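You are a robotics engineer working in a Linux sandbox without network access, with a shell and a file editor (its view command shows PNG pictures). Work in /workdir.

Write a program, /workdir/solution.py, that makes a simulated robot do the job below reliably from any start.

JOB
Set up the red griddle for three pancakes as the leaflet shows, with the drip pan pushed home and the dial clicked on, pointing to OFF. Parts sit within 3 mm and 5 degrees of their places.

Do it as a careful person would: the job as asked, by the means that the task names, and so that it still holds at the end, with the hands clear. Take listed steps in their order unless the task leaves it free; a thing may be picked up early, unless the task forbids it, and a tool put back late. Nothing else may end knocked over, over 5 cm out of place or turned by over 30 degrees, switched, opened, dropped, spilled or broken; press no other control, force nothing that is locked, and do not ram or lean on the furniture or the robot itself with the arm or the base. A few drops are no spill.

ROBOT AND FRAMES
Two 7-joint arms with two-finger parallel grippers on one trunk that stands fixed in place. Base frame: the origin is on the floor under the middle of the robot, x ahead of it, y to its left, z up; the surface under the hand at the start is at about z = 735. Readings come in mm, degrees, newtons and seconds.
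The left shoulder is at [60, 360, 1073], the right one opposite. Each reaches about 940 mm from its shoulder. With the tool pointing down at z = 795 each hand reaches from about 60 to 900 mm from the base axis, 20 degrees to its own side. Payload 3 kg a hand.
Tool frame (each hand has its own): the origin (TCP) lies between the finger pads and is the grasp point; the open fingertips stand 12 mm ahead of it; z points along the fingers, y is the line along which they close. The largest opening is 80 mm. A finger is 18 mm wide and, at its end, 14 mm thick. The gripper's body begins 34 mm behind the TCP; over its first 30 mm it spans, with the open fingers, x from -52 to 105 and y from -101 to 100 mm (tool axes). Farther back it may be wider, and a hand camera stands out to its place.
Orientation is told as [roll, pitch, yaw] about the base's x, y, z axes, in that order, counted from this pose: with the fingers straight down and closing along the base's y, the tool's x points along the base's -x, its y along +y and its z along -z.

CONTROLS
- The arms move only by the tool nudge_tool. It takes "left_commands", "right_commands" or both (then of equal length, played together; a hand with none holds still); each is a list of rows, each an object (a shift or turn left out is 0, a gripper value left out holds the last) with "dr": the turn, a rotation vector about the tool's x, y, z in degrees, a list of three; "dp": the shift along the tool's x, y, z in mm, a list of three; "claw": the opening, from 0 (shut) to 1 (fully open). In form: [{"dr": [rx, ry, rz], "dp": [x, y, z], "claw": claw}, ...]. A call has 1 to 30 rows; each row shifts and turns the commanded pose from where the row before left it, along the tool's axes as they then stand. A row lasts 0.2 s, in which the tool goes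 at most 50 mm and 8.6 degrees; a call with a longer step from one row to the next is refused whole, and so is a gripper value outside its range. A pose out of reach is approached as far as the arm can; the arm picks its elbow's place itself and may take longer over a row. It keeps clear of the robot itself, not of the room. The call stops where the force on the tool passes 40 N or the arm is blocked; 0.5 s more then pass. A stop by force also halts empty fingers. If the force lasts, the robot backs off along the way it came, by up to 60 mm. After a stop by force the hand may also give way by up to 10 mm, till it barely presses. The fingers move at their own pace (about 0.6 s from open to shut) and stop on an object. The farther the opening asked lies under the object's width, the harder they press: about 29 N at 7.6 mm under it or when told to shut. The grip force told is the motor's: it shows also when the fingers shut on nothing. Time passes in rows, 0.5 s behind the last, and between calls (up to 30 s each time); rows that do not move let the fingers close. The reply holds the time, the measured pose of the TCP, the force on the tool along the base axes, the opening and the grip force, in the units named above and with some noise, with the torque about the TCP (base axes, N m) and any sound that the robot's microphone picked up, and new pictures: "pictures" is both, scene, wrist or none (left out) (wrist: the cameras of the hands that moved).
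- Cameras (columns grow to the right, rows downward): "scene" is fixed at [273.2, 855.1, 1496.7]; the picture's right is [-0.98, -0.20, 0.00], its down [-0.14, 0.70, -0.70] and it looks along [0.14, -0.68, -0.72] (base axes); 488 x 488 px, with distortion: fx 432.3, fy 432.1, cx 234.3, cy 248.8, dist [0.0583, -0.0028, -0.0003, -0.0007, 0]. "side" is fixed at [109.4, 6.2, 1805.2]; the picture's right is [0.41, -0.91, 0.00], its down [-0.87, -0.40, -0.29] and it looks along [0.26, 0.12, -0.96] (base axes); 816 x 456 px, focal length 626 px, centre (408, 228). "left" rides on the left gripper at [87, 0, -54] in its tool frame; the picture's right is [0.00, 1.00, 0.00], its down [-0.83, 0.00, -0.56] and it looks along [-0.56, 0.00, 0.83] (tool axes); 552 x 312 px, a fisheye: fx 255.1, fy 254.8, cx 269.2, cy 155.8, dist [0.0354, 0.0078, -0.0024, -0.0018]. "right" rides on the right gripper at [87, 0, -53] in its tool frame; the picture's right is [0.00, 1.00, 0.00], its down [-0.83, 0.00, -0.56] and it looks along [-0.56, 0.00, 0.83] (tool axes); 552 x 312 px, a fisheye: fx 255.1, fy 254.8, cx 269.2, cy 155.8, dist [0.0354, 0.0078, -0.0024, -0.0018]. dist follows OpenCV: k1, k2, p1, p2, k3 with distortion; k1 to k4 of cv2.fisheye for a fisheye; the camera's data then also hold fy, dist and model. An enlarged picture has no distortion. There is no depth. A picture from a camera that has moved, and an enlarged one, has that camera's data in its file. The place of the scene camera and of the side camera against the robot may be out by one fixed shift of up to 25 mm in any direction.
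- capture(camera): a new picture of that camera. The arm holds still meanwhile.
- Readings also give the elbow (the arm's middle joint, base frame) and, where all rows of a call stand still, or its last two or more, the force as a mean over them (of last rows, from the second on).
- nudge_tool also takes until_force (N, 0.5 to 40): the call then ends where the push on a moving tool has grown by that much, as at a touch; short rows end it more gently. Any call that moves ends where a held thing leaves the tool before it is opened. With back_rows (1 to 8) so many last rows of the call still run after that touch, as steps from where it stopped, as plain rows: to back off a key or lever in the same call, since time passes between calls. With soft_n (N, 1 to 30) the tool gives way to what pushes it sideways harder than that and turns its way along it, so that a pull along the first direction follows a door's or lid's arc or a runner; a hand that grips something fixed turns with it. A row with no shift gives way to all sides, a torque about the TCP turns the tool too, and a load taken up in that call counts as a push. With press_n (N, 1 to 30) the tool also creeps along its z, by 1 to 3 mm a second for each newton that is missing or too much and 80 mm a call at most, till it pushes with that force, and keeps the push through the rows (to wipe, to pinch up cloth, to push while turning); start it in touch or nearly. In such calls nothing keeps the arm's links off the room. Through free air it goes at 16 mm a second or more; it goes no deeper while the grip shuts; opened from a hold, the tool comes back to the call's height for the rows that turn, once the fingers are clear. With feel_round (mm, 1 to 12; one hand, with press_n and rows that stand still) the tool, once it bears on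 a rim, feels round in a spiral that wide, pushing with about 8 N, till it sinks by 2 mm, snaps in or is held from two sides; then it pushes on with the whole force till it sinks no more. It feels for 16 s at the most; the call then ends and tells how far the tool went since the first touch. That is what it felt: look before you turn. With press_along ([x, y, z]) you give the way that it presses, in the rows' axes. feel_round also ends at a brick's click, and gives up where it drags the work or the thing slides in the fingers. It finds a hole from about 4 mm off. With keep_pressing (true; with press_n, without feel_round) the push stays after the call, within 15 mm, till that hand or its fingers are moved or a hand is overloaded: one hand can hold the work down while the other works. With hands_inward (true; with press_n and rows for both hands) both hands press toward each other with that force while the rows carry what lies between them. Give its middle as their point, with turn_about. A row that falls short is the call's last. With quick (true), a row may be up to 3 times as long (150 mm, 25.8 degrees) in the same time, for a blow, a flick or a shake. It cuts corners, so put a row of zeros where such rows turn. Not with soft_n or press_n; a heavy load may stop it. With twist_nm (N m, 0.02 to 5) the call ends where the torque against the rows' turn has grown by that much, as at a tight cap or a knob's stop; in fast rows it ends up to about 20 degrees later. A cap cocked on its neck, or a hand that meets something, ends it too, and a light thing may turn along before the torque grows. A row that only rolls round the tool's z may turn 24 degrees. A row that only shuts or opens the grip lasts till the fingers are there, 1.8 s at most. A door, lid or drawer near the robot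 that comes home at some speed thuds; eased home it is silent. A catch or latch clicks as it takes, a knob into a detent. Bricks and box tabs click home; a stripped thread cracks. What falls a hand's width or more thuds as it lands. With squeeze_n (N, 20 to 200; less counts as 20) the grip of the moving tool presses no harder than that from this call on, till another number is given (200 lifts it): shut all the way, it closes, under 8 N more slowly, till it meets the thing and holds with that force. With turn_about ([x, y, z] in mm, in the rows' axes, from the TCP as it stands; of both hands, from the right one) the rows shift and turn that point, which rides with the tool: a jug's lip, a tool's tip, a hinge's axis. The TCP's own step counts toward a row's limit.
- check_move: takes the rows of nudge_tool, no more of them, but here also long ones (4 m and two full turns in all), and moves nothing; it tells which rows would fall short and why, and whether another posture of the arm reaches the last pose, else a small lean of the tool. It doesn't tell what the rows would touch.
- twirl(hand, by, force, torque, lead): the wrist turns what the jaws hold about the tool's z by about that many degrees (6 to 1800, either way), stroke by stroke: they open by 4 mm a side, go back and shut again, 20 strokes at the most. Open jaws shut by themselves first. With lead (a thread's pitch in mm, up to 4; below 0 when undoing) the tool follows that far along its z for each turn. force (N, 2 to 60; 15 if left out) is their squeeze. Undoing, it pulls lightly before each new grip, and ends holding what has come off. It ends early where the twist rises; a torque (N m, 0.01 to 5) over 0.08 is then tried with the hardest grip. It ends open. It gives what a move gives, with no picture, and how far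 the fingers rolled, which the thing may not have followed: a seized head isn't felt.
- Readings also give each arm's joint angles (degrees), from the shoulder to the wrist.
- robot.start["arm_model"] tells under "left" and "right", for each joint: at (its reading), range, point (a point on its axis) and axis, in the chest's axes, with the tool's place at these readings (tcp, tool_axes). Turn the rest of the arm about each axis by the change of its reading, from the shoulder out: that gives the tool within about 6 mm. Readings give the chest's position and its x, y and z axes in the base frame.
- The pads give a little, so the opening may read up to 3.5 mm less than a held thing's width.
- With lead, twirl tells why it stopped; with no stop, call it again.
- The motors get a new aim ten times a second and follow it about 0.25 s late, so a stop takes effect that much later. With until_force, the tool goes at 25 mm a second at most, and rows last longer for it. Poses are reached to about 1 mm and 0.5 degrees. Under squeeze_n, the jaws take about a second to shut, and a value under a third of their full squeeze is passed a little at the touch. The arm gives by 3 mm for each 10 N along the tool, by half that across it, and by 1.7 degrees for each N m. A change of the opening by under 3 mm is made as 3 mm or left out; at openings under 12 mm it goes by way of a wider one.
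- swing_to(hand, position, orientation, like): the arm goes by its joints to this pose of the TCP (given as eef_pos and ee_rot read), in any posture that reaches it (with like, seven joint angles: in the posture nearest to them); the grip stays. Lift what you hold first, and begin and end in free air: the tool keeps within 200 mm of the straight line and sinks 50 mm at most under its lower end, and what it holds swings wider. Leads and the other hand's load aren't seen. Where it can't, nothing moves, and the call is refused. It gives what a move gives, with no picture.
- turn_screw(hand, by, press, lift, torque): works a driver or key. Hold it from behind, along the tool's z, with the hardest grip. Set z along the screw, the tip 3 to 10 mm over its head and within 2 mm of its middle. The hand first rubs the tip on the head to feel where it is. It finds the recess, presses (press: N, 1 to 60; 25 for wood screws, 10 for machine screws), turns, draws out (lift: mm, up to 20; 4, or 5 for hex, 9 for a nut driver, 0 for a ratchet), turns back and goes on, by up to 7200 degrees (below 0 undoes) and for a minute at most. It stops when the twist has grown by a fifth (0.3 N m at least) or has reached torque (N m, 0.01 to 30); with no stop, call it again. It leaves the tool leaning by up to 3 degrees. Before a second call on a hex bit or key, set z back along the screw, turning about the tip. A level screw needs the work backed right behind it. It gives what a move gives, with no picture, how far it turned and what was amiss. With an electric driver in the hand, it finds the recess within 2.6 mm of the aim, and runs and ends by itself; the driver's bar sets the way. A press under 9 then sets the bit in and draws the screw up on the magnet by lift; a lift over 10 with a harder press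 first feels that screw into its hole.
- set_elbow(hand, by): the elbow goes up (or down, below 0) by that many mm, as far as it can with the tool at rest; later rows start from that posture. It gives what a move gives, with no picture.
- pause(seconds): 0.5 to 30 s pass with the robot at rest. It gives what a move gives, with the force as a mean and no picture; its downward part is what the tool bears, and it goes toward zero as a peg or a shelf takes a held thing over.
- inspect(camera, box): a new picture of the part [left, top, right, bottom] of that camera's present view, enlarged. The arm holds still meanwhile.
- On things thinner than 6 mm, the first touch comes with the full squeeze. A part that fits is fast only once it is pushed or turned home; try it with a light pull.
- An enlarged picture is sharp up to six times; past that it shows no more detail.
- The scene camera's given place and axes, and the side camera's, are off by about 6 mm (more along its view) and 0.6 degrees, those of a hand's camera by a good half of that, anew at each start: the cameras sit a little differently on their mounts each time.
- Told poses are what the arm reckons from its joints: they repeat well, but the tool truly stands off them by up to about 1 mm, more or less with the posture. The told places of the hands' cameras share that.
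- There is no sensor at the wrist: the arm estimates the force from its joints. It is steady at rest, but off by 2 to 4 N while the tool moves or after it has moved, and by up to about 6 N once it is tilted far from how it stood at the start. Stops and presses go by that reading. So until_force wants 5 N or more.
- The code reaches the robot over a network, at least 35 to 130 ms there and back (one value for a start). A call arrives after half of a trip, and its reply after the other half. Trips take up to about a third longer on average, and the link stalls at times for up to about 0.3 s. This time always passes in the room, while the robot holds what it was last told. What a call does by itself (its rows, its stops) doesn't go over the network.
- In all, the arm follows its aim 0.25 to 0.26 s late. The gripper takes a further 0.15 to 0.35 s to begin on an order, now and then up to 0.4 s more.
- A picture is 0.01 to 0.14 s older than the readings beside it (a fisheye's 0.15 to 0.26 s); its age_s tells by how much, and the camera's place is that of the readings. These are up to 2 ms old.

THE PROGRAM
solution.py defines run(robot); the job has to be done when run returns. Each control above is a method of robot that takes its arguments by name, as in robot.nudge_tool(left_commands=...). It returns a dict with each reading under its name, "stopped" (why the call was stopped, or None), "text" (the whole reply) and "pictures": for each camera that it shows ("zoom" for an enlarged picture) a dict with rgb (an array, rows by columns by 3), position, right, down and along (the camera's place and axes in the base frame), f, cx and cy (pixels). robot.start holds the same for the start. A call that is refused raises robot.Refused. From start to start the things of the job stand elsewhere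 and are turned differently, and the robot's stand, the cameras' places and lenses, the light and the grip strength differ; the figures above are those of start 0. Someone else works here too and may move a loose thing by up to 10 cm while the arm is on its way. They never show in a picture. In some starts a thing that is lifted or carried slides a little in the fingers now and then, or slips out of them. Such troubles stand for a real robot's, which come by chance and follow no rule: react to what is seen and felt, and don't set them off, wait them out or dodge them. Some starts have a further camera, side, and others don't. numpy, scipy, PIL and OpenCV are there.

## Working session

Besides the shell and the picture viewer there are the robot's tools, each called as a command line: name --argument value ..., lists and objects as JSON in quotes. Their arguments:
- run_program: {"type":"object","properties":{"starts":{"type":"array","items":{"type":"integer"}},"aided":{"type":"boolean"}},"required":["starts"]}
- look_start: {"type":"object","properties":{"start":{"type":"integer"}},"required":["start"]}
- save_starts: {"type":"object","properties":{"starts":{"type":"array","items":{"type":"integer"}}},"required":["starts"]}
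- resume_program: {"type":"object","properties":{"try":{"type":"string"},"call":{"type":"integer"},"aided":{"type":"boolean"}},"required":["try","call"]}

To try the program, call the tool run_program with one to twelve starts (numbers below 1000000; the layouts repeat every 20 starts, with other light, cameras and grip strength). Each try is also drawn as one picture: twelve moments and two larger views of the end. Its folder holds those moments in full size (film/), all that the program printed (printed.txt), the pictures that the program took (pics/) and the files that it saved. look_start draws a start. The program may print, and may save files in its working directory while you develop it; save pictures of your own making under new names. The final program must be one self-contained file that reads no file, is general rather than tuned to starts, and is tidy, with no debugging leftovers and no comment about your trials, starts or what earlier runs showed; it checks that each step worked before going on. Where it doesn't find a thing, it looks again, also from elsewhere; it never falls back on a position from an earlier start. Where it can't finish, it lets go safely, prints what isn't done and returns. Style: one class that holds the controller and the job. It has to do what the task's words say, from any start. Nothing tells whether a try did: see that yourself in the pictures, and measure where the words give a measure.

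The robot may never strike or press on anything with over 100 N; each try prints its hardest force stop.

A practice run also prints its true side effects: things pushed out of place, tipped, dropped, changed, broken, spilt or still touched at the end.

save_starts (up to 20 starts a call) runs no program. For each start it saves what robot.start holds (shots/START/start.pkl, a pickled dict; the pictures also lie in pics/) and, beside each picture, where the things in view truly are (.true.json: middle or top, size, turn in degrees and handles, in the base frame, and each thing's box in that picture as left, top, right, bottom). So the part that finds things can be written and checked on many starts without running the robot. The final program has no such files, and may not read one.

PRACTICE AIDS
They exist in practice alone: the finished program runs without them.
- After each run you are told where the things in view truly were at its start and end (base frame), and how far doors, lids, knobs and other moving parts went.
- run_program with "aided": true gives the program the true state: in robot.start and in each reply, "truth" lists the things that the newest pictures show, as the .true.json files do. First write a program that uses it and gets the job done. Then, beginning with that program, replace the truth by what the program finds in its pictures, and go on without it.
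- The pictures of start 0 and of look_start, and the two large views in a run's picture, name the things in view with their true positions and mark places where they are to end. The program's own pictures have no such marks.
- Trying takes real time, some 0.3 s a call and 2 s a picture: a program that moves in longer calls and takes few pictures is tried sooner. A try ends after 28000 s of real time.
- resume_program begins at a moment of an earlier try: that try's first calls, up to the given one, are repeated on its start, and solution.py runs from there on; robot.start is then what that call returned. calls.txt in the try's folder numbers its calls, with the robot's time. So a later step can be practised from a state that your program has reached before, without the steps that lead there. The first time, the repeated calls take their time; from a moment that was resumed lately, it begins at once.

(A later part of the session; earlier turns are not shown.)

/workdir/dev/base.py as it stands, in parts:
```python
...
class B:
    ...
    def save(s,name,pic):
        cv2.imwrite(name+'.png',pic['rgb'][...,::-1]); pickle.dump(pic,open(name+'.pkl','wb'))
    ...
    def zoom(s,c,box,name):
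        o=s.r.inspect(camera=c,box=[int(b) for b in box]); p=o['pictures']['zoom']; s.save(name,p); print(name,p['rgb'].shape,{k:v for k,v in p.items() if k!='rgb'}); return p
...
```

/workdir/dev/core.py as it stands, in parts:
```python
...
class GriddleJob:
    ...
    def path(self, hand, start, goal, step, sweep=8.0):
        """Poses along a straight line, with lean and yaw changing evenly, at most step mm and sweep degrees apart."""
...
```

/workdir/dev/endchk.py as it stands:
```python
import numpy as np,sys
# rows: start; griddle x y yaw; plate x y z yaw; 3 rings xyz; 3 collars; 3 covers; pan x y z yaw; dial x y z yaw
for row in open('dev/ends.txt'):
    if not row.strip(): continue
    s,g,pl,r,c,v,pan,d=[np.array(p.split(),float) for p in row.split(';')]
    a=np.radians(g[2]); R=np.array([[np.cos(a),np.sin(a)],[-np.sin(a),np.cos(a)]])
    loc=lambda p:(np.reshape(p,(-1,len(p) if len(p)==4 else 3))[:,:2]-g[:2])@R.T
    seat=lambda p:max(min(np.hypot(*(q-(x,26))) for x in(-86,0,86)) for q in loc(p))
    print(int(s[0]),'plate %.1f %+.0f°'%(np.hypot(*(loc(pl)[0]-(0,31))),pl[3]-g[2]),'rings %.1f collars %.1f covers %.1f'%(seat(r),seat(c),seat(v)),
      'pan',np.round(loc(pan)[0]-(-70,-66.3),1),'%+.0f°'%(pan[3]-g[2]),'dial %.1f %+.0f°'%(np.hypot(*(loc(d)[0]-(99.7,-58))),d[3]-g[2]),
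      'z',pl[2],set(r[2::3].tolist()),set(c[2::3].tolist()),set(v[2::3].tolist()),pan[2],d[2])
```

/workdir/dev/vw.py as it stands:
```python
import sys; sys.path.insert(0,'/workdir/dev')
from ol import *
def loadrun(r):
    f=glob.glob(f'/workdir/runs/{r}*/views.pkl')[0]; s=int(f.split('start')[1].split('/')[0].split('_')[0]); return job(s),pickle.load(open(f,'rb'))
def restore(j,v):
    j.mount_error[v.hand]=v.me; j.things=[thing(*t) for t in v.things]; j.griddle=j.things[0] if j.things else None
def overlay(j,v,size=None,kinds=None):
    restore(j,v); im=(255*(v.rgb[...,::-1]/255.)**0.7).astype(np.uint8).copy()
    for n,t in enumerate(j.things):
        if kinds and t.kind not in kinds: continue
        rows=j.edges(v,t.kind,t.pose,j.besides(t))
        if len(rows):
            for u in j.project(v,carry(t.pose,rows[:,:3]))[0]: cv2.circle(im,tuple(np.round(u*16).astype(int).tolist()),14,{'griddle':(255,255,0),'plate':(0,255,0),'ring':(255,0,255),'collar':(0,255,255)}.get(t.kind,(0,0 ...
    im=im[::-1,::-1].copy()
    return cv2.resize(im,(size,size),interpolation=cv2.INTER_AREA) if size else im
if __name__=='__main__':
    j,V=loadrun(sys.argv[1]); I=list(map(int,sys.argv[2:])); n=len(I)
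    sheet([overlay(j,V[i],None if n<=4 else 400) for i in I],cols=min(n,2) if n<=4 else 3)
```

run_program --starts '[72,73,74,75,76,77]' --aided false

```text
start 72: the program ran to its end; ended at 471 s after 261 calls; force stops 0; side effects: none; picture: runs/031_start72/film.png
truly, at the start (base frame, mm): red griddle middle [513.0, 170.0, 765.0], turned -89.0 degrees; griddle plate middle [505.0, 585.0, 758.0], turned 178.0 degrees; pancake ring middle [323.0, 297.0, 755.0], turned -58.0 degrees; paper collar middle [362.0, 55.0, 761.0], turned -46.0 degrees; steam cover middle [270.0, -164.0, 787.0], turned 86.0 degrees; pancake ring middle [443.0, 419.0, 763.0], turned -91.0 degrees; paper collar middle [445.0, -132.0, 769.0], turned -90.0 degrees; steam cover middle [449.0, -269.0, 788.0], turned -3.0 degrees; pancake ring middle [576.0, 441.0, 763.0], turned 66.0 degrees; paper collar middle [588.0, -49.0, 769.0], turned -97.0 degrees; steam cover middle [572.0, -282.0, 786.0], turned -79.0 degrees; drip pan middle [388.0, -47.0, 754.0], turned -90.0 degrees; heat dial middle [521.0, -90.0, 752.0], turned -10.0 degrees; leaflet middle [768.0, 263.0, 868.0], turned -83.0 degrees; white prep board middle [445.0, -143.0, 739.0], turned -90.0 degrees; beater whisk middle [685.0, -361.0, 819.0], turned -90.0 degrees
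truly, at the end (base frame, mm): red griddle middle [513.0, 170.0, 765.0], turned -89.0 degrees; griddle plate middle [543.0, 171.0, 796.0], turned -89.0 degrees; pancake ring middle [537.0, 257.0, 806.0], turned -13.0 degrees; paper collar middle [540.0, 84.0, 812.0], turned -49.0 degrees; steam cover middle [536.0, 257.0, 831.0], turned 87.0 degrees; pancake ring middle [538.0, 171.0, 806.0], turned -135.0 degrees; paper collar middle [538.0, 171.0, 812.0], turned -132.0 degrees; steam cover middle [540.0, 85.0, 831.0], turned -2.0 degrees; pancake ring middle [540.0, 84.0, 806.0], turned 67.0 degrees; paper collar middle [537.0, 257.0, 812.0], turned -81.0 degrees; steam cover middle [539.0, 171.0, 831.0], turned -48.0 degrees; drip pan middle [443.0, 238.0, 756.0], turned -88.0 degrees; heat dial middle [457.0, 68.0, 792.0], turned -89.0 degrees; brass pinion middle [553.0, -711.0, 743.0], turned -90.0 degrees; brass pinion middle [553.0, -655.0, 743.0], turned -90.0 degrees; pump collar middle [560.0, 764.0, 744.0], turned -90.0 degrees
The griddle is set up.

start 73: the program ran to its end; ended at 532 s after 297 calls; force stops 0; side effects: none; picture: runs/031_start73/film.png
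truly, at the start (base frame, mm): red griddle middle [611.0, 80.0, 765.0], turned -83.0 degrees; griddle plate middle [472.0, 510.0, 758.0], turned -97.0 degrees; pancake ring middle [428.0, 238.0, 759.0], turned 80.0 degrees; paper collar middle [465.0, -246.0, 769.0], turned 173.0 degrees; steam cover middle [433.0, -329.0, 788.0], turned -90.0 degrees; pancake ring middle [545.0, 321.0, 763.0], turned -90.0 degrees; paper collar middle [580.0, -214.0, 769.0], turned -87.0 degrees; steam cover middle [545.0, -329.0, 788.0], turned -90.0 degrees; pancake ring middle [663.0, 405.0, 763.0], turned -122.0 degrees; paper collar middle [694.0, -181.0, 769.0], turned 95.0 degrees; steam cover middle [657.0, -329.0, 788.0], turned -90.0 degrees; drip pan middle [430.0, -140.0, 754.0], turned -87.0 degrees; heat dial middle [556.0, -138.0, 752.0], turned -134.0 degrees; leaflet middle [856.0, 141.0, 868.0], turned -83.0 degrees; white prep board middle [545.0, 393.0, 739.0], turned -90.0 degrees; white prep board middle [545.0, -243.0, 739.0], turned -90.0 degrees
truly, at the end (base frame, mm): red griddle middle [611.0, 80.0, 765.0], turned -83.0 degrees; griddle plate middle [642.0, 84.0, 796.0], turned -83.0 degrees; pancake ring middle [627.0, 169.0, 806.0], turned 34.0 degrees; paper collar middle [627.0, 170.0, 812.0], turned 165.0 degrees; steam cover middle [647.0, -2.0, 831.0], turned -113.0 degrees; pancake ring middle [637.0, 83.0, 806.0], turned -117.0 degrees; paper collar middle [647.0, -3.0, 812.0], turned -36.0 degrees; steam cover middle [637.0, 83.0, 831.0], turned -84.0 degrees; pancake ring middle [647.0, -3.0, 806.0], turned -116.0 degrees; paper collar middle [637.0, 83.0, 812.0], turned 42.0 degrees; steam cover middle [627.0, 169.0, 831.0], turned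 114.0 degrees; drip pan middle [535.0, 142.0, 755.0], turned -83.0 degrees; heat dial middle [565.0, -26.0, 792.0], turned -82.0 degrees; beater jar middle [685.0, -645.0, 791.0], turned -90.0 degrees; pump collar middle [660.0, 664.0, 744.0], turned -90.0 degrees; pump collar middle [665.0, 736.0, 744.0], turned -90.0 degrees
The griddle is set up.

start 74: the program ran to its end; ended at 566 s after 306 calls; force stops 0; side effects: none; picture: runs/031_start74/film.png
truly, at the start (base frame, mm): red griddle middle [507.0, 173.0, 765.0], turned -87.0 degrees; griddle plate middle [537.0, 577.0, 758.0], turned -15.0 degrees; pancake ring middle [333.0, 395.0, 763.0], turned 176.0 degrees; paper collar middle [343.0, -124.0, 769.0], turned -92.0 degrees; steam cover middle [303.0, -281.0, 785.0], turned 172.0 degrees; pancake ring middle [429.0, 415.0, 763.0], turned 161.0 degrees; paper collar middle [451.0, -130.0, 769.0], turned -92.0 degrees; steam cover middle [448.0, -227.0, 788.0], turned -92.0 degrees; pancake ring middle [543.0, 431.0, 763.0], turned -87.0 degrees; paper collar middle [559.0, -130.0, 769.0], turned -92.0 degrees; steam cover middle [560.0, -230.0, 788.0], turned -92.0 degrees; drip pan middle [396.0, -44.0, 754.0], turned -92.0 degrees; heat dial middle [523.0, -47.0, 752.0], turned -67.0 degrees; beater whisk middle [685.0, -361.0, 819.0], turned -90.0 degrees; leaflet middle [763.0, 85.0, 868.0], turned -81.0 degrees; whisk rack middle [685.0, -395.0, 800.0], turned -90.0 degrees
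truly, at the end (base frame, mm): red griddle middle [507.0, 173.0, 765.0], turned -87.0 degrees; griddle plate middle [538.0, 174.0, 796.0], turned -87.0 degrees; pancake ring middle [533.0, 173.0, 806.0], turned 134.0 degrees; paper collar middle [539.0, 89.0, 812.0], turned -91.0 degrees; steam cover middle [538.0, 87.0, 831.0], turned 175.0 degrees; pancake ring middle [529.0, 259.0, 806.0], turned -167.0 degrees; paper collar middle [534.0, 173.0, 812.0], turned -133.0 degrees; steam cover middle [527.0, 260.0, 831.0], turned -88.0 degrees; pancake ring middle [539.0, 89.0, 806.0], turned -81.0 degrees; paper collar middle [529.0, 259.0, 812.0], turned -87.0 degrees; steam cover middle [534.0, 173.0, 831.0], turned -89.0 degrees; drip pan middle [435.0, 239.0, 756.0], turned -86.0 degrees; heat dial middle [454.0, 70.0, 792.0], turned -87.0 degrees; brass pinion middle [553.0, -711.0, 743.0], turned -90.0 degrees; pump collar middle [560.0, 764.0, 744.0], turned -90.0 degrees; brass pinion middle [553.0, -655.0, 743.0], turned -90.0 degrees
The griddle is set up.

start 75: the program ran to its end; ended at 558 s after 304 calls; force stops 0; side effects: none; picture: runs/031_start75/film.png
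truly, at the start (base frame, mm): red griddle middle [568.0, 234.0, 765.0], turned -85.0 degrees; griddle plate middle [495.0, 605.0, 758.0], turned 0.0 degrees; pancake ring middle [373.0, 440.0, 763.0], turned 19.0 degrees; paper collar middle [418.0, -86.0, 769.0], turned -72.0 degrees; steam cover middle [395.0, -232.0, 787.0], turned 175.0 degrees; pancake ring middle [494.0, 491.0, 763.0], turned -45.0 degrees; paper collar middle [410.0, 110.0, 761.0], turned -24.0 degrees; steam cover middle [495.0, -179.0, 788.0], turned -90.0 degrees; pancake ring middle [600.0, 475.0, 763.0], turned -90.0 degrees; paper collar middle [655.0, -37.0, 769.0], turned -147.0 degrees; steam cover middle [659.0, -195.0, 786.0], turned -149.0 degrees; drip pan middle [438.0, 3.0, 754.0], turned -90.0 degrees; heat dial middle [561.0, -73.0, 752.0], turned 41.0 degrees; beater whisk middle [735.0, -311.0, 819.0], turned -90.0 degrees; whisk rack middle [735.0, -345.0, 800.0], turned -90.0 degrees; beater whisk middle [735.0, -379.0, 819.0], turned -90.0 degrees
truly, at the end (base frame, mm): red griddle middle [568.0, 234.0, 765.0], turned -85.0 degrees; griddle plate middle [598.0, 236.0, 796.0], turned -85.0 degrees; pancake ring middle [586.0, 321.0, 806.0], turned -21.0 degrees; paper collar middle [600.0, 149.0, 812.0], turned -69.0 degrees; steam cover middle [593.0, 237.0, 831.0], turned 179.0 degrees; pancake ring middle [600.0, 150.0, 806.0], turned -40.0 degrees; paper collar middle [594.0, 236.0, 812.0], turned -48.0 degrees; steam cover middle [585.0, 321.0, 831.0], turned -85.0 degrees; pancake ring middle [593.0, 236.0, 806.0], turned -96.0 degrees; paper collar middle [585.0, 321.0, 812.0], turned -139.0 degrees; steam cover middle [600.0, 150.0, 831.0], turned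 -116.0 degrees; drip pan middle [495.0, 299.0, 756.0], turned -85.0 degrees; heat dial middle [518.0, 130.0, 792.0], turned -85.0 degrees; thumb nut middle [603.0, -722.0, 743.0], turned -90.0 degrees; brass pinion middle [603.0, -661.0, 743.0], turned -90.0 degrees; thumb nut middle [603.0, -784.0, 743.0], turned -90.0 degrees
The griddle is set up.

start 76: the program ran to its end; ended at 581 s after 313 calls; force stops 0; side effects: none; picture: runs/031_start76/film.png
truly, at the start (base frame, mm): red griddle middle [551.0, 175.0, 765.0], turned -90.0 degrees; griddle plate middle [458.0, 589.0, 758.0], turned 8.0 degrees; pancake ring middle [399.0, 335.0, 760.0], turned 3.0 degrees; paper collar middle [409.0, -138.0, 769.0], turned 59.0 degrees; steam cover middle [383.0, -229.0, 788.0], turned -90.0 degrees; pancake ring middle [439.0, 458.0, 763.0], turned 113.0 degrees; paper collar middle [495.0, -132.0, 769.0], turned -90.0 degrees; steam cover middle [495.0, -229.0, 788.0], turned -90.0 degrees; pancake ring middle [625.0, 403.0, 763.0], turned -175.0 degrees; paper collar middle [636.0, -145.0, 769.0], turned 171.0 degrees; steam cover middle [607.0, -229.0, 788.0], turned -90.0 degrees; drip pan middle [374.0, 25.0, 750.0], turned -172.0 degrees; heat dial middle [585.0, -15.0, 752.0], turned -40.0 degrees; beater whisk middle [735.0, -361.0, 819.0], turned -90.0 degrees; beater whisk middle [735.0, -429.0, 819.0], turned -90.0 degrees; whisk rack middle [735.0, -395.0, 800.0], turned -90.0 degrees
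truly, at the end (base frame, mm): red griddle middle [551.0, 175.0, 765.0], turned -90.0 degrees; griddle plate middle [581.0, 176.0, 796.0], turned -90.0 degrees; pancake ring middle [576.0, 262.0, 806.0], turned 48.0 degrees; paper collar middle [577.0, 175.0, 812.0], turned -1.0 degrees; steam cover middle [577.0, 175.0, 831.0], turned -94.0 degrees; pancake ring middle [576.0, 175.0, 806.0], turned 68.0 degrees; paper collar middle [576.0, 262.0, 812.0], turned -87.0 degrees; steam cover middle [575.0, 261.0, 831.0], turned -90.0 degrees; pancake ring middle [576.0, 89.0, 806.0], turned 155.0 degrees; paper collar middle [576.0, 89.0, 812.0], turned 80.0 degrees; steam cover middle [577.0, 89.0, 831.0], turned -90.0 degrees; drip pan middle [484.0, 245.0, 755.0], turned -90.0 degrees; heat dial middle [492.0, 75.0, 792.0], turned -89.0 degrees; brass pinion middle [603.0, -711.0, 743.0], turned -90.0 degrees; brass pinion middle [603.0, -655.0, 743.0], turned -90.0 degrees; thumb nut middle [603.0, -772.0, 743.0], turned -90.0 degrees
The griddle is set up.

start 77: the program ran to its end; ended at 484 s after 269 calls; force stops 0; side effects: none; picture: runs/031_start77/film.png
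truly, at the start (base frame, mm): red griddle middle [516.0, 119.0, 765.0], turned -85.0 degrees; griddle plate middle [445.0, 505.0, 758.0], turned 0.0 degrees; pancake ring middle [353.0, 261.0, 755.0], turned 178.0 degrees; paper collar middle [337.0, -179.0, 769.0], turned -90.0 degrees; steam cover middle [313.0, -329.0, 786.0], turned -137.0 degrees; pancake ring middle [361.0, 403.0, 763.0], turned -103.0 degrees; paper collar middle [449.0, -207.0, 769.0], turned -48.0 degrees; steam cover middle [436.0, -335.0, 786.0], turned -70.0 degrees; pancake ring middle [584.0, 385.0, 763.0], turned 24.0 degrees; paper collar middle [567.0, -102.0, 769.0], turned -71.0 degrees; steam cover middle [600.0, -302.0, 786.0], turned -117.0 degrees; drip pan middle [388.0, -97.0, 754.0], turned -90.0 degrees; heat dial middle [349.0, -4.0, 744.0], turned -176.0 degrees; leaflet middle [763.0, 67.0, 868.0], turned -96.0 degrees; beater whisk middle [685.0, -411.0, 819.0], turned -90.0 degrees; whisk rack middle [685.0, -445.0, 800.0], turned -90.0 degrees
truly, at the end (base frame, mm): red griddle middle [516.0, 119.0, 765.0], turned -85.0 degrees; griddle plate middle [546.0, 121.0, 796.0], turned -85.0 degrees; pancake ring middle [541.0, 121.0, 806.0], turned 153.0 degrees; paper collar middle [548.0, 35.0, 812.0], turned -83.0 degrees; steam cover middle [549.0, 35.0, 831.0], turned -131.0 degrees; pancake ring middle [534.0, 206.0, 806.0], turned -142.0 degrees; paper collar middle [533.0, 206.0, 812.0], turned -42.0 degrees; steam cover middle [541.0, 121.0, 831.0], turned -65.0 degrees; pancake ring middle [549.0, 35.0, 806.0], turned 29.0 degrees; paper collar middle [542.0, 121.0, 812.0], turned -22.0 degrees; steam cover middle [534.0, 207.0, 831.0], turned -97.0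 degrees; drip pan middle [443.0, 183.0, 755.0], turned -85.0 degrees; heat dial middle [466.0, 14.0, 792.0], turned -85.0 degrees; beater jar middle [585.0, -595.0, 791.0], turned -90.0 degrees; brass pinion middle [553.0, -705.0, 743.0], turned -90.0 degrees; pump collar middle [560.0, 714.0, 744.0], turned -90.0 degrees
The griddle is set up.
```

```bash
cd /workdir; cat >> dev/ends.txt <<'E'
72;513 170 -89;543 171 796 -89;537 257 806 538 171 806 540 84 806;540 84 812 538 171 812 537 257 812;536 257 831 540 85 831 539 171 831;443 238 756 -88;457 68 792 -89
73;611 80 -83;642 84 796 -83;627 169 806 637 83 806 647 -3 806;627 170 812 647 -3 812 637 83 812;647 -2 831 637 83 831 627 169 831;535 142 755 -83;565 -26 792 -82
74;507 173 -87;538 174 796 -87;533 173 806 529 259 806 539 89 806;539 89 812 534 173 812 529 259 812;538 87 831 527 260 831 534 173 831;435 239 756 -86;454 70 792 -87
75;568 234 -85;598 236 796 -85;586 321 806 600 150 806 593 236 806;600 149 812 594 236 812 585 321 812;593 237 831 585 321 831 600 150 831;495 299 756 -85;518 130 792 -85
76;551 175 -90;581 176 796 -90;576 262 806 576 175 806 576 89 806;577 175 812 576 262 812 576 89 812;577 175 831 575 261 831 577 89 831;484 245 755 -90;492 75 792 -89
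77;516 119 -85;546 121 796 -85;541 121 806 534 206 806 549 35 806;548 35 812 533 206 812 542 121 812;549 35 831 541 121 831 534 207 831;443 183 755 -85;466 14 792 -85
E
python3 dev/endchk.py | tail -6; for s in 66 67 68 69 70 71; do echo $s $(cut -d' ' -f4- runs/030_start$s/calls.txt | sort | uniq -c | tr -s ' \n' ' '); done;  for s in 72 73 74 75 76 77; do echo $s $(cut -d' ' -f4- runs/031_start$s/calls.txt | sort | uniq -c| tr -s ' \n' ' '); done; ls runs/031_start76/pics | wc -l; ls runs/031_start76/pics | head; cat runs/031_start76/pics/$(ls runs/031_start76/pics | grep json | sed -n 20p)
```

```text
72 plate 1.1 +0° rings 1.1 collars 1.1 covers 1.6 pan [ 0.8 -2.5] +1° dial 1.3 +0° z 796.0 {806.0} {812.0} {831.0} 756.0 792.0
73 plate 0.3 +0° rings 0.9 collars 1.6 covers 0.8 pan [-0.8 -1.6] +0° dial 0.6 +1° z 796.0 {806.0} {812.0} {831.0} 755.0 792.0
74 plate 0.6 +0° rings 1.6 collars 1.7 covers 1.7 pan [ 0.3 -2.1] +1° dial 0.5 +0° z 796.0 {806.0} {812.0} {831.0} 756.0 792.0
75 plate 1.1 +0° rings 1.5 collars 2.1 covers 1.7 pan [-1.1 -0.8] +0° dial 1.0 +0° z 796.0 {806.0} {812.0} {831.0} 756.0 792.0
76 plate 1.4 +0° rings 1.4 collars 1.4 covers 2.0 pan [ 0.  -0.7] +0° dial 1.0 +1° z 796.0 {806.0} {812.0} {831.0} 755.0 792.0
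77 plate 1.1 +0° rings 1.0 collars 1.7 covers 0.9 pan [-0.1 -0.8] +0° dial 1.1 +0° z 796.0 {806.0} {812.0} {831.0} 755.0 792.0
66 14 check_move 102 inspect 164 nudge_tool
67 14 check_move 105 inspect 162 nudge_tool
68 15 check_move 107 inspect 163 nudge_tool
69 14 check_move 103 inspect 164 nudge_tool
70 15 check_move 105 inspect 164 nudge_tool
71 14 check_move 103 inspect 160 nudge_tool
72 13 check_move 98 inspect 150 nudge_tool
73 15 check_move 110 inspect 172 nudge_tool
74 15 check_move 113 inspect 178 nudge_tool
75 14 check_move 116 inspect 174 nudge_tool
76 16 check_move 114 inspect 182 nudge_tool 1 swing_to
77 16 check_move 98 inspect 154 nudge_tool
236
000_left.json
000_left.png
000_right.json
000_right.png
000_scene.json
000_scene.png
000_side.json
000_side.png
004_zoom.json
004_zoom.png
{"position": [514.9, 34.0, 1120.8], "right": [0.0015, 1.0, 0.0036], "down": [0.9709, -0.0023, 0.2398], "along": [0.2398, 0.0031, -0.9708], "f": 351.6, "cx": 276.3, "cy": 277.7, "age_s": 0.182}
```

View /workdir/runs/031_start76/film.png

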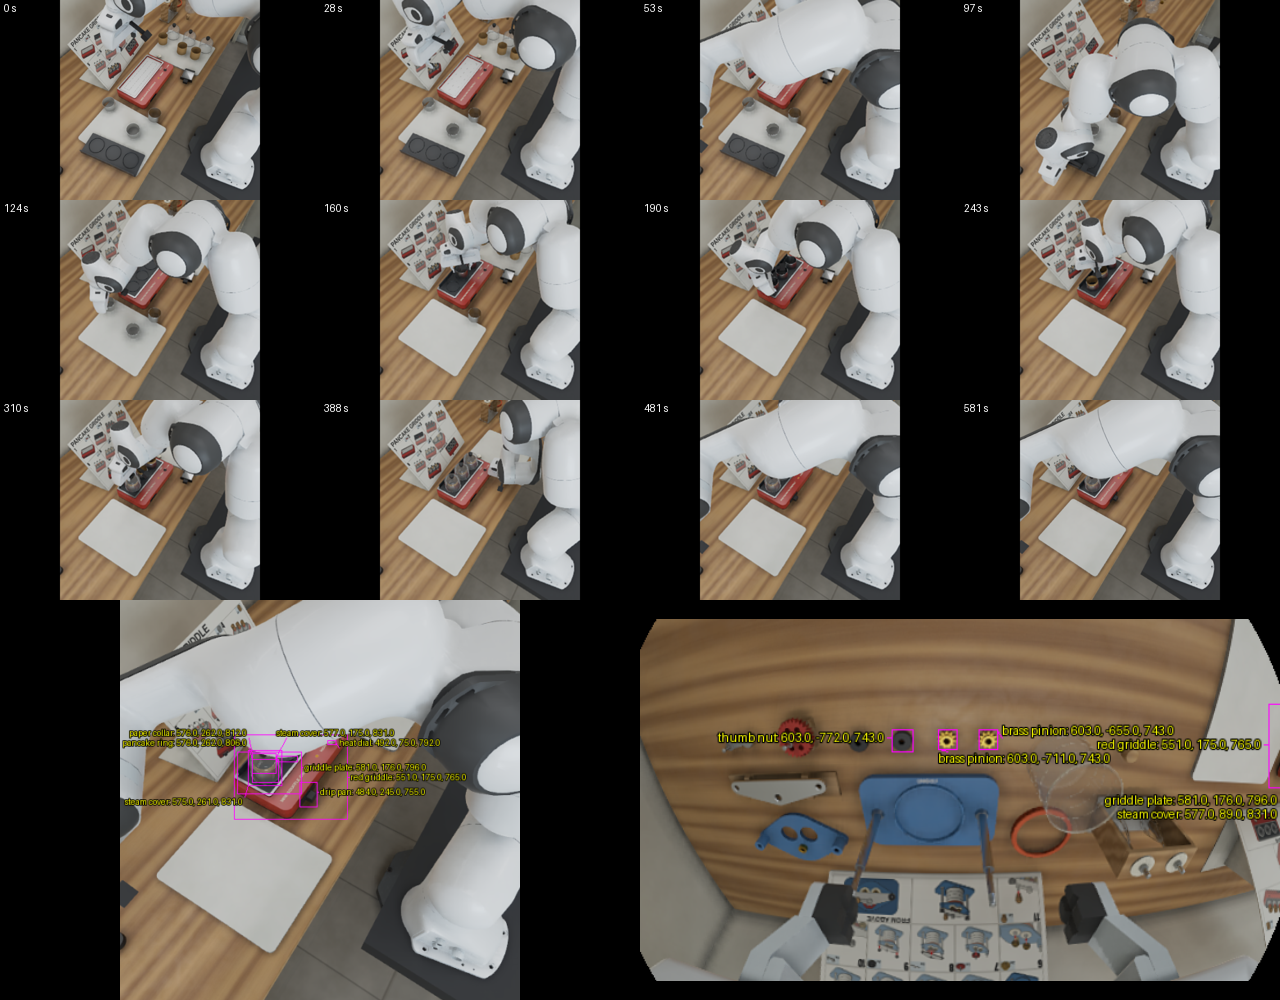

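```bash
cd /workdir && cat dev/chk.py; for r in 020 021 022 024; do python3 dev/chk.py $r 2>&1 | cut -c1-260; done; tail -62 runs/031_start72/calls.txt | awk '{printf "%s:%s:%s  ", $1,$2,substr($4,1,3)}'; echo; echo;  tail -62 runs/031_start74/calls.txt | awk '{printf "%s:%s:%s  ", $1,$2,substr($4,1,3)}'; echo; echo; tail -62 runs/030_start67/calls.txt | awk '{printf "%s:%s:%s  ", $1,$2,substr($4,1,3)}'; ls runs/031_start72/pics | grep png | tail -22 | tr '\n' ' '
```

```text
"""Final errors from the last logged truth of aided runs."""
import sys; sys.path.insert(0,'/workdir/dev')
from vw import *
from det import NAMES
for f in sorted(glob.glob(f'/workdir/runs/{sys.argv[1]}*/views.pkl')):
    V=pickle.load(open(f,'rb')); T={}
    for v in V[-3:]:
        for n in {t['name'] for t in v.truth}: T[n]=max(T.get(n,[]),[t for t in v.truth if t['name']==n],key=len)
    g=T['red griddle'][0]; G=shift(*g['centre'][:2],TABLE)@turn(z=g['yaw']); o=[]
    for k,n in NAMES.items():
        for t in T.get(n,[]):
            c=carry(inverse(G),t['centre']); e=min((c-carry(p,SHAPES[k].centre) for kk,p in STEPS if kk==k),key=length)
            o.append(f"{k[:3]} {e[0]:.0f},{e[1]:.0f},{e[2]:.0f}"+(f" y{wrap(t['yaw']-g['yaw']):.0f}" if SHAPES[k].keyed else '')+(f" t{t['tilt']}" if t['tilt']>1 else ''))
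    print(f.split('/')[-2],' | '.join(o))
020_start10 pla 0,0,-0 y0 | rin -1,1,-0 | rin 0,-0,-0 | rin 1,0,-0 | col -1,1,-0 | col 0,-0,-0 | col -0,0,-0 | cov -1,-0,-0 | cov -0,0,-0 | cov 0,1,-0 | pan -0,-0,1 y0 t2 | dia -0,-2,-0 y2
020_start11 pla 1,0,-0 y0 | rin 1,1,-0 | rin 1,-1,-0 | rin 1,0,-0 | col 1,-1,-0 | col 1,0,-0 | col 1,1,-0 | cov 1,-1,-0 | cov 1,1,-0 | cov 0,0,-0 | pan 0,-2,1 y1 | dia -1,-1,-0 y0
020_start12 pla -0,-1,-0 y0 | rin 0,-2,-0 | rin -1,0,-0 | rin 0,-2,-0 | col 0,-3,-0 | col 0,-2,-0 | col -0,0,-0 | cov 0,-1,-0 | cov 1,-1,-0 | cov 0,-0,-0 | pan -0,-0,1 y0 | dia 0,0,-1 y0
020_start13 pla -0,0,-0 y0 | rin -0,1,-0 | rin 0,1,-0 | rin 1,-0,-0 | col -0,1,-0 | col 2,-1,-0 | col 0,1,-0 | cov -0,-1,-0 | cov 1,1,-0 | cov 1,-0,-0 | pan 0,-2,0 y0 | dia -0,-1,-0 y0
020_start14 pla 1,0,-0 y0 | rin 1,-1,-0 | rin 0,0,-0 | rin 1,1,-0 | col 1,1,-0 | col 0,0,-0 | col 2,-1,-0 | cov 1,2,-0 | cov 1,-2,-0 | cov -1,0,-0 | pan -1,-1,0 y1 | dia 0,-0,-0 y3
021_start15 pla 1,-1,-0 y0 | rin 1,1,-0 | rin 2,-1,-0 | rin 1,-1,-0 | col 2,-2,-0 | col 1,-1,-0 | col 2,1,-0 | cov 0,-1,-0 | cov 0,1,-0 | cov 1,-0,-0 | pan -1,0,0 y0 | dia -0,-1,-0 y0
021_start16 pla 0,-1,-0 y0 | rin 1,0,-0 | rin 0,-1,-0 | rin 0,-1,-0 | col 0,-1,-0 | col 1,0,-0 | col 0,0,-0 | cov 0,0,-0 | cov 0,-1,-0 | cov 0,0,-0 | pan 0,-1,1 y0 | dia 0,-1,-0 y0
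021_start17 pla -0,0,-0 y0 | rin -1,0,-0 | rin -0,-0,-0 | rin -0,1,-0 | col -0,1,-0 | col -1,1,-0 | col 0,1,-0 | cov -0,-0,-0 | cov -1,-1,-0 | cov -1,1,-0 | pan -0,0,1 y0 | dia -0,0,-0 y0
021_start18 pla -1,-1,-0 y0 | rin -0,-1,-0 | rin -0,-1,-0 | rin 1,-1,-0 | col -0,-1,-0 | col -0,-1,-0 | col 1,-1,-0 | cov -0,-2,-0 | cov -1,-1,-0 | cov -0,-2,-0 | pan -1,0,0 y0 | dia -1,-1,-0 y0
021_start19 pla -1,-0,-0 y0 | rin -0,0,-0 | rin -0,-0,-0 | rin 1,1,-0 | col -0,0,-0 | col -0,-0,-0 | col -0,0,-0 | cov -0,-0,-0 | cov -0,-1,-0 | cov -0,0,-0 | pan -1,0,0 y0 | dia 0,1,-0 y1
022_start40 pla 1,-1,-0 y-1 | rin 0,-1,-0 | rin -1,1,-0 | rin 0,-1,-0 | col 1,-0,-0 | col 1,1,-0 | col 2,-1,-0 | cov 1,1,-0 | cov -1,-2,-0 | cov 0,-0,-0 | pan -1,1,1 y0 | dia -1,-1,-1 y0
022_start41 pla -1,0,-0 y0 | rin -1,0,-0 | rin -1,0,-0 | rin -1,0,-0 | col -1,0,-0 | col -1,0,-0 | col 0,0,-0 | cov 0,-1,-0 | cov -1,-1,-0 | cov 0,0,-0 | pan -1,0,0 y0 | dia 0,0,-0 y0
022_start42 pla 1,0,-0 y0 | rin 2,2,-0 | rin 2,1,-0 | rin 2,1,-0 | col 1,1,-0 | col 2,2,-0 | col 2,2,-0 | cov 1,1,-0 | cov 1,1,-0 | cov 1,-0,-0 | pan 0,0,1 y0 | dia 0,-0,-0 y0
022_start43 pla -1,0,-0 y0 | rin -1,-0,-0 | rin -0,0,-0 | rin -1,-0,-0 | col -1,-0,-0 | col -0,0,-0 | col -1,1,-0 | cov 1,-1,-0 | cov -1,-0,-0 | cov 0,-0,-0 | pan -0,-2,0 y-1 t2 | dia -0,-1,-0 y0
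022_start44 pla -1,-1,-0 y0 | rin -1,0,-0 | rin -1,-2,-0 | rin -1,-2,-0 | col 0,-2,-0 | col -1,0,-0 | col -2,-2,-0 | cov -1,-1,-0 | cov 0,-2,-0 | cov -2,-1,-0 | pan -1,0,0 y0 | dia 0,-1,-0 y0
024_start45 pla 1,-1,-0 y0 | rin 1,-2,-0 | rin 0,-2,-0 | rin 0,-1,-0 | col 1,-2,-0 | col 1,-2,-0 | col 0,-1,-0 | cov 2,-2,-0 | cov 1,-1,-0 | cov 1,-1,-0 | pan -1,-0,0 y0 | dia 0,-1,-0 y0
024_start46 pla -0,-1,-0 y0 | rin 0,-1,-0 | rin -1,-1,-0 | rin -1,-1,-0 | col 0,-2,-0 | col 0,-2,-0 | col 0,-1,-0 | cov -0,-0,-0 | cov 0,-1,-0 | cov 0,-0,-0 | pan -0,-1,1 y1 | dia 0,-1,-1 y3
024_start47 pla 0,0,-0 y0 | rin 1,1,-0 | rin 1,0,-0 | rin 1,-0,-0 | col 1,1,-0 | col 1,0,-0 | col 1,1,-0 | cov -0,-1,-0 | cov 0,-0,-0 | cov 1,-0,-0 | pan 1,-0,1 y0 | dia -0,-1,-0 y0
024_start48 pla -1,-1,-0 y0 | rin -1,1,-0 | rin -1,-1,-0 | rin -1,-1,-0 | col -1,0,-0 | col 0,-1,-0 | col 0,-1,-0 | cov 0,-1,-0 | cov -1,-1,-0 | cov 0,1,-0 | pan -1,0,0 y0 | dia 0,-1,-0 y0
024_start49 pla 1,-1,-0 y0 | rin 2,-2,-0 | rin 1,-2,-0 | rin 1,-2,-0 | col 0,-3,-0 | col 2,-2,-0 | col 1,-2,-0 | cov 0,-2,-0 | cov 2,-2,-0 | cov 1,-1,-0 | pan 0,0,1 y0 | dia 1,-0,-0 y0
200:349.6:nud  201:354.9:nud  202:355.0:ins  203:355.2:ins  204:356.5:nud  205:362.2:nud  206:379.8:nud  207:379.9:ins  208:381.9:nud  209:383.5:nud  210:383.5:ins  211:383.7:che  212:386.5:nud  213:386.5:ins  214:388.4:nud  215:388.5:ins  216:390.8:nud  217:392.3:nud  218:396.3:nud  219:396.4:ins  220:396.4:ins  221:396.6:che  222:400.8:nud  223:403.0:nud  224:405.6:nud  225:408.4:nud  226:413.5:nud  227:413.5:ins  228:418.0:nud  229:418.0:ins  230:419.2:nud  231:421.6:nud  232:423.2:nud  233:424.6:nud  234:428.6:nud  235:428.6:ins  236:428.8:ins  237:429.7:che  238:434.1:nud  239:434.1:ins  240:436.7:nud  241:436.8:ins  242:438.9:nud  243:440.6:nud  244:445.1:nud  245:445.4:ins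  246:445.4:ins  247:446.8:nud  248:449.5:nud  249:449.5:ins  250:450.8:nud  251:452.8:nud  252:454.4:nud  253:455.9:nud  254:456.0:ins  255:458.5:nud  256:458.5:ins  257:461.1:nud  258:461.2:ins  259:464.1:nud  260:464.2:ins  261:470.6:nud  

245:450.8:nud  246:450.9:ins  247:451.2:ins  248:452.5:nud  249:458.5:nud  250:458.6:ins  251:460.7:nud  252:462.3:nud  253:462.4:ins  254:466.6:nud  255:466.7:che  256:471.5:nud  257:471.5:ins  258:474.1:nud  259:474.2:ins  260:476.6:nud  261:478.1:nud  262:482.1:nud  263:482.2:ins  264:482.3:ins  265:482.6:che  266:486.8:nud  267:489.1:nud  268:491.6:nud  269:494.4:nud  270:499.4:nud  271:499.5:ins  272:503.8:nud  273:503.8:ins  274:505.1:nud  275:506.9:nud  276:508.5:nud  277:509.9:nud  278:513.9:nud  279:513.9:ins  280:514.1:ins  281:521.7:nud  282:521.8:che  283:527.0:nud  284:527.0:ins  285:529.5:nud  286:529.6:ins  287:531.8:nud  288:533.3:nud  289:536.4:nud  290:536.5:ins  291:536.5:ins  292:537.9:nud  293:540.1:nud  294:540.2:ins  295:541.5:nud  296:544.0:nud  297:545.6:nud  298:547.2:nud  299:547.3:ins  300:552.5:nud  301:552.6:ins  302:555.8:nud  303:555.9:ins  304:559.5:nud  305:559.6:ins  306:565.6:nud  

220:350.8:nud  221:355.0:nud  222:355.1:ins  223:355.1:ins  224:355.3:che  225:359.3:nud  226:361.5:nud  227:364.1:nud  228:366.9:nud  229:371.8:nud  230:371.9:ins  231:376.1:nud  232:376.2:ins  233:377.4:nud  234:378.9:nud  235:380.5:nud  236:381.9:nud  237:385.6:nud  238:385.7:ins  239:385.8:ins  240:394.2:che  241:397.4:nud  242:397.4:ins  243:400.0:nud  244:400.0:ins  245:402.1:nud  246:403.7:nud  247:407.0:nud  248:407.1:ins  249:408.1:nud  250:409.6:nud  251:411.2:nud  252:412.7:nud  253:412.8:ins  254:413.7:che  255:420.3:nud  256:421.2:nud  257:421.3:ins  258:423.8:nud  259:423.8:ins  260:425.9:nud  261:427.5:nud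  262:434.2:nud  263:435.3:nud  264:435.4:ins  265:435.4:ins  266:436.7:nud  267:438.8:nud  268:445.2:nud  269:445.3:ins  270:446.5:nud  271:448.7:nud  272:450.2:nud  273:451.8:nud  274:451.9:ins  275:454.4:nud  276:454.5:ins  277:456.9:nud  278:456.9:ins  279:459.7:nud  280:459.7:ins  281:466.1:nud  231_zoom.png 236_zoom.png 237_zoom.png 242_zoom.png 245_zoom.png 248_zoom.png 250_zoom.png 254_zoom.png 255_zoom.png 263_zoom.png 265_zoom.png 272_zoom.png 273_zoom.png 276_zoom.png 278_zoom.png 282_zoom.png 283_zoom.png 287_zoom.png 292_zoom.png 294_zoom.png 296_zoom.png 298_zoom.png 
```

```bash
cd /workdir && python3 - <<'E'
from PIL import Image
import glob
def last(run,names):
    return [Image.open(f'runs/{run}/pics/{n}').convert('RGB') for n in names]
import os
for run in ('031_start72','031_start74','030_start67'):
    print(run,[os.path.basename(f)[:3] for f in sorted(glob.glob(f'runs/{run}/pics/*zoom.png'))[-20:]])
rows=[]
for run,idx in (('031_start72',(-15,-14,-13,-12,-11)),('031_start74',(-15,-14,-13,-12,-11))):
    fs=sorted(glob.glob(f'runs/{run}/pics/*zoom.png'))
    rows.append([Image.open(fs[i]).convert('RGB').resize((400,400)) for i in idx])
W=Image.new('RGB',(2000,800))
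for r,row in enumerate(rows):
    for c,im in enumerate(row): W.paste(im,(400*c,400*r))
W.save('/tmp/a.png')
E
cat dev/t_res.py; cat dev/t_log.py | head -80; grep -n "slide_in\|stroke" runs/029_start6*/log.txt | cut -c1-220 | head -20
```

```text
031_start72 ['237', '242', '245', '248', '250', '254', '255', '263', '265', '272', '273', '276', '278', '282', '283', '287', '292', '294', '296', '298']
031_start74 ['285', '288', '291', '296', '298', '302', '303', '311', '313', '319', '320', '325', '327', '331', '332', '335', '340', '342', '345', '347']
030_start67 ['251', '256', '257', '265', '267', '273', '274', '278', '280', '284', '289', '294', '296', '301', '302', '307', '312', '314', '316', '318']
import glob
def rebuild(robot,run,view):
    V=pickle.load(open(glob.glob(f'/workdir/runs/{run}*/views.pkl')[0],'rb')); s=int(run.split('start')[1])
    s0=pickle.load(open(f'/workdir/shots/{s%20}/start.pkl','rb'))
    j=GriddleJob(SimpleNamespace(start=s0)); now=dict(robot.start)
    class R:
        start=s0
        def __getattr__(self,k): return getattr(robot,k)
    j.robot=R(); j.reading.update(now)
    for v in V[:view+1]: j.mount_error[v.hand]=v.me
    j.things=[thing(*t) for t in V[view].things]; j.griddle=j.things[0]
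    for t in j.things[1:]:
        if t.place is not None: t.place=min((p for k,p in STEPS if k==t.kind),key=lambda p:length((p-t.place)[:3,3])); t.pushed=True
    instrument(j); return j
def at_call(robot):
    """Rebuilds the job from the first logged view after the resumed call; /workdir/dev/resume.txt lists run names by start."""
    for line in open('/workdir/dev/resume.txt').read().split('\n'):
        if line.strip():
            run,view=line.split(); return rebuild(robot,run,int(view))
def truth(j,name): return [(t['centre'],t['yaw'],t['tilt']) for t in j.reading.get('truth') or [] if name in t['name']]
def run(robot):
    try: experiment(robot)
    except Exception: log(traceback.format_exc()); print('CRASH')
    pickle.dump(VIEWS,open('views.pkl','wb'))
import pickle,time,traceback,functools
np.set_printoptions(precision=1,suppress=True,linewidth=220)
CAP=[620]; LOG=open('log.txt','w'); VIEWS=[]
def log(*a): print(*a,file=LOG,flush=True)
def desc(p): return f"({p[0,3]:.1f},{p[1,3]:.1f},{p[2,3]:.1f}) y{heading(p):.1f} t{rotvec(p@turn(z=-heading(p)))[:2]}"
def instrument(j):
    st={'calls':0,'rec':[],'step':None}; j.st=st
    def wrapm(name,after=None,before=None):
        f=getattr(j,name)
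        def g(*a,**k):
            b=before(*a,**k) if before else None
            r=f(*a,**k)
            if after: after(r,b,*a,**k)
            return r
        setattr(j,name,g)
    def rel(p): return desc(inverse(j.griddle.pose)@p) if j.griddle else desc(p)
    def arm(h): r=j.reading; return f"w{j.width(h)} F{np.array(r[h+'_contact_force'])} J{np.round(r[h+'_joint angles']).astype(int).tolist()}"
    def merits(): m=' '.join(f'{x:.2f}' for x in st['rec']); st['rec']=[]; return '['+m+']'
    def on_call(r,b,c,**k):
        st['calls']+=1
        if st['calls']==CAP[0]: raise RuntimeError('call cap')
        h=[l for l in r['text'].splitlines() if l.startswith('heard')]
        if 'left the tool' in str(r.get('stopped')):
            for hh in HANDS:
                if j.held[hh]: log('   SLIP',j.held[hh].kind,'part at',rel(j.tool(hh)@j.held[hh].in_hand))
        s=str(r.get('stopped'))
        if 'changed by as much' in s: s='TOUCH'
        if 'soft_n' in k: log('     soft',np.array(r['right_contact_force']),np.array(r['left_contact_force']),[np.array(j.offset(SimpleNamespace(kind='pan',pose=j.tool(hh)@j.held[hh].in_hand),SLOT)) for hh in HANDS if j.held[hh]])
        if r.get('stopped') or h: log(f"   ! call {st['calls']} t{r.get('t')} {c} {s[:130]} {h or ''}")
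    wrapm('call',on_call)
    cm=j.robot.check_move
    def check_move(**k):
        st['calls']+=1
        try: r=cm(**k)
        except Exception as e: log('   ! check refused',str(e)[:200]); raise
        if 'every row' not in r['text']: log('   ! check',len(list(k.values())[0]),'rows:',r['text'][:190])
        return r
    class R:
        def __getattr__(self,k,robot=j.robot): return check_move if k=='check_move' else getattr(robot,k)
    j.robot=R()
    def on_pic(v,b,*a,**k):
        v.n=len(VIEWS); VIEWS.append(SimpleNamespace(**dict(vars(v),cache={},things=[(t.kind,t.pose.copy(),t.place) for t in j.things],held=j.held[v.hand] and j.held[v.hand].kind,me=j.mount_error[v.hand].copy(),call=st['calls'],truth=j.reading.get('truth'))))
    wrapm('picture',on_pic)
    wrapm('recognise',lambda r,b,*a,**k: st['rec'].append(r[1]))
    wrapm('solve_mount',lambda r,b,h,*a: log('mount',h,r is not None and desc(r),j.mount_error[h][:3,3],rotvec(j.mount_error[h])))
    def on_detect(r,b,V,*a,**k):
        st['rec']=[]; log(f'  detect v{V[0].n}-{V[-1].n} {time.process_time()-b[1]:.0f}s:',[(t.kind,rel(t.pose)) for t in j.things[b[0]:]],'missing',{k:j.missing(k) for k in KIT if j.missing(k)})
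    wrapm('detect',on_detect,lambda *a,**k: (len(j.things),time.process_time()))
    def on_adv(k,p):
        st['cpu']=time.process_time()
        if st['step'] is not p: st['step']=p; log(f"== {k} {p[0,3]:.0f} call {st['calls']} t{j.reading['t']}")
    wrapm('advance',before=on_adv)
    def gi(p):
        m=SHAPES[p.part.kind]; a=[g is p.grip for g in m.grips]
        return a.index(True) if any(a) else 'T%d'%[g is p.grip for g in m.turning].index(True)
    wrapm('can_do',lambda r,b,p: r or log('  cannot do'),lambda p: log(f"  plan call {st['calls']} {time.process_time()-st.get('cpu',0):.0f}s {p.hand} cost {p.cost:.1f} at {rel(p.part.pose)} grip {gi(p)} yaw {j.wrist_yaw(p.hand,p.part.pose@p.spin@p.grip.pose):.0f} lean {lean(p.part.pose@p.spin@p.grip.pose@DOWN):.0f} spot {p.spot is not None and rel(p.spot)}"))
    wrapm('approach',lambda r,b,p: r or log('  approach -> False'))
    wrapm('seize',lambda r,b,h,*a: log('  seize ->',r,arm(h)))
    wrapm('confirm',lambda r,b,p,v,*a: log('   confirm',f'v{v[0].n}',r,merits(),'d',desc(inverse(b)@p.pose),f'z{p.pose[2,3]-TABLE:.1f} lean {lean(p.pose):.1f}',p.kind if len(v)>1 else ''),lambda p,*a: p.pose.copy())
    wrapm('measure_held',lambda r,b,h,v: log('   held',f'v{v.n}',r,merits(),'d',desc(inverse(b)@j.held[h].in_hand)),lambda h,v: j.held[h].in_hand.copy())
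    wrapm('measure_griddle',lambda r,b,v: log('   base',f'v{v[0].n}',r,merits(),'d',desc(inverse(b)@j.griddle.pose),f'z{j.griddle.pose[2,3]-TABLE:.1f}'),lambda *a: j.griddle.pose.copy())
    wrapm('play',lambda r,b,*a: log('   play',merits(),r[:2,3]))
    def off(p,pl): return f'off {np.array(j.offset(p,pl))}'
    for n in ('push_in','slide_in'): wrapm(n,lambda r,b,h,pl: log('  push ->',r,off(j.held[h],pl),arm(h),f"yaw {j.wrist_yaw(h,j.tool(h)):.0f} strain {j.strain(h,j.tool(h)):.2f}"))
    wrapm('deliver',lambda r,b,p: p.place is not None and log('  check ->',j.is_home(p.part,p.place),off(p.part,p.place)))
    wrapm('line_up',lambda r,b,h,p: r is None and log('  line_up -> None',arm(h)))
    wrapm('travel',lambda r,b,h,g,*a: r or log('   ! travel',h,'miss',np.round(j.miss(h,g),1),arm(h),f'strain {j.strain(h,g):.2f}'))
    wrapm('brace',lambda r,b,h: log('  brace',r,h,rel(j.tool(h)@shift(z=12)@DOWN),arm(h)))
    wrapm('swing',lambda r,b,h,p: log('  >> swing',h,r,b,'->',arm(h)),lambda h,p: arm(h))
    wrapm('review',lambda r,b: log('  review left',[k for k,_ in j.steps_left()][:3]))
    for n in ('look_for','put_aside','review'): wrapm(n,before=lambda *a,n=n: log('  >>',n,'call',st['calls']))
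    wrapm('search_table',before=lambda: any(map(j.missing,KIT)) and log('  >> search_table call',st['calls']))
    w=j.work
    def work():
        try: w()
        except Exception: log(traceback.format_exc()); raise
    j.work=work
def finish(j):
    log('end',j.reading['t'],desc(j.griddle.pose),f'cpu {time.process_time():.0f}'); pickle.dump(VIEWS,open('views.pkl','wb'))
def run(robot):
```

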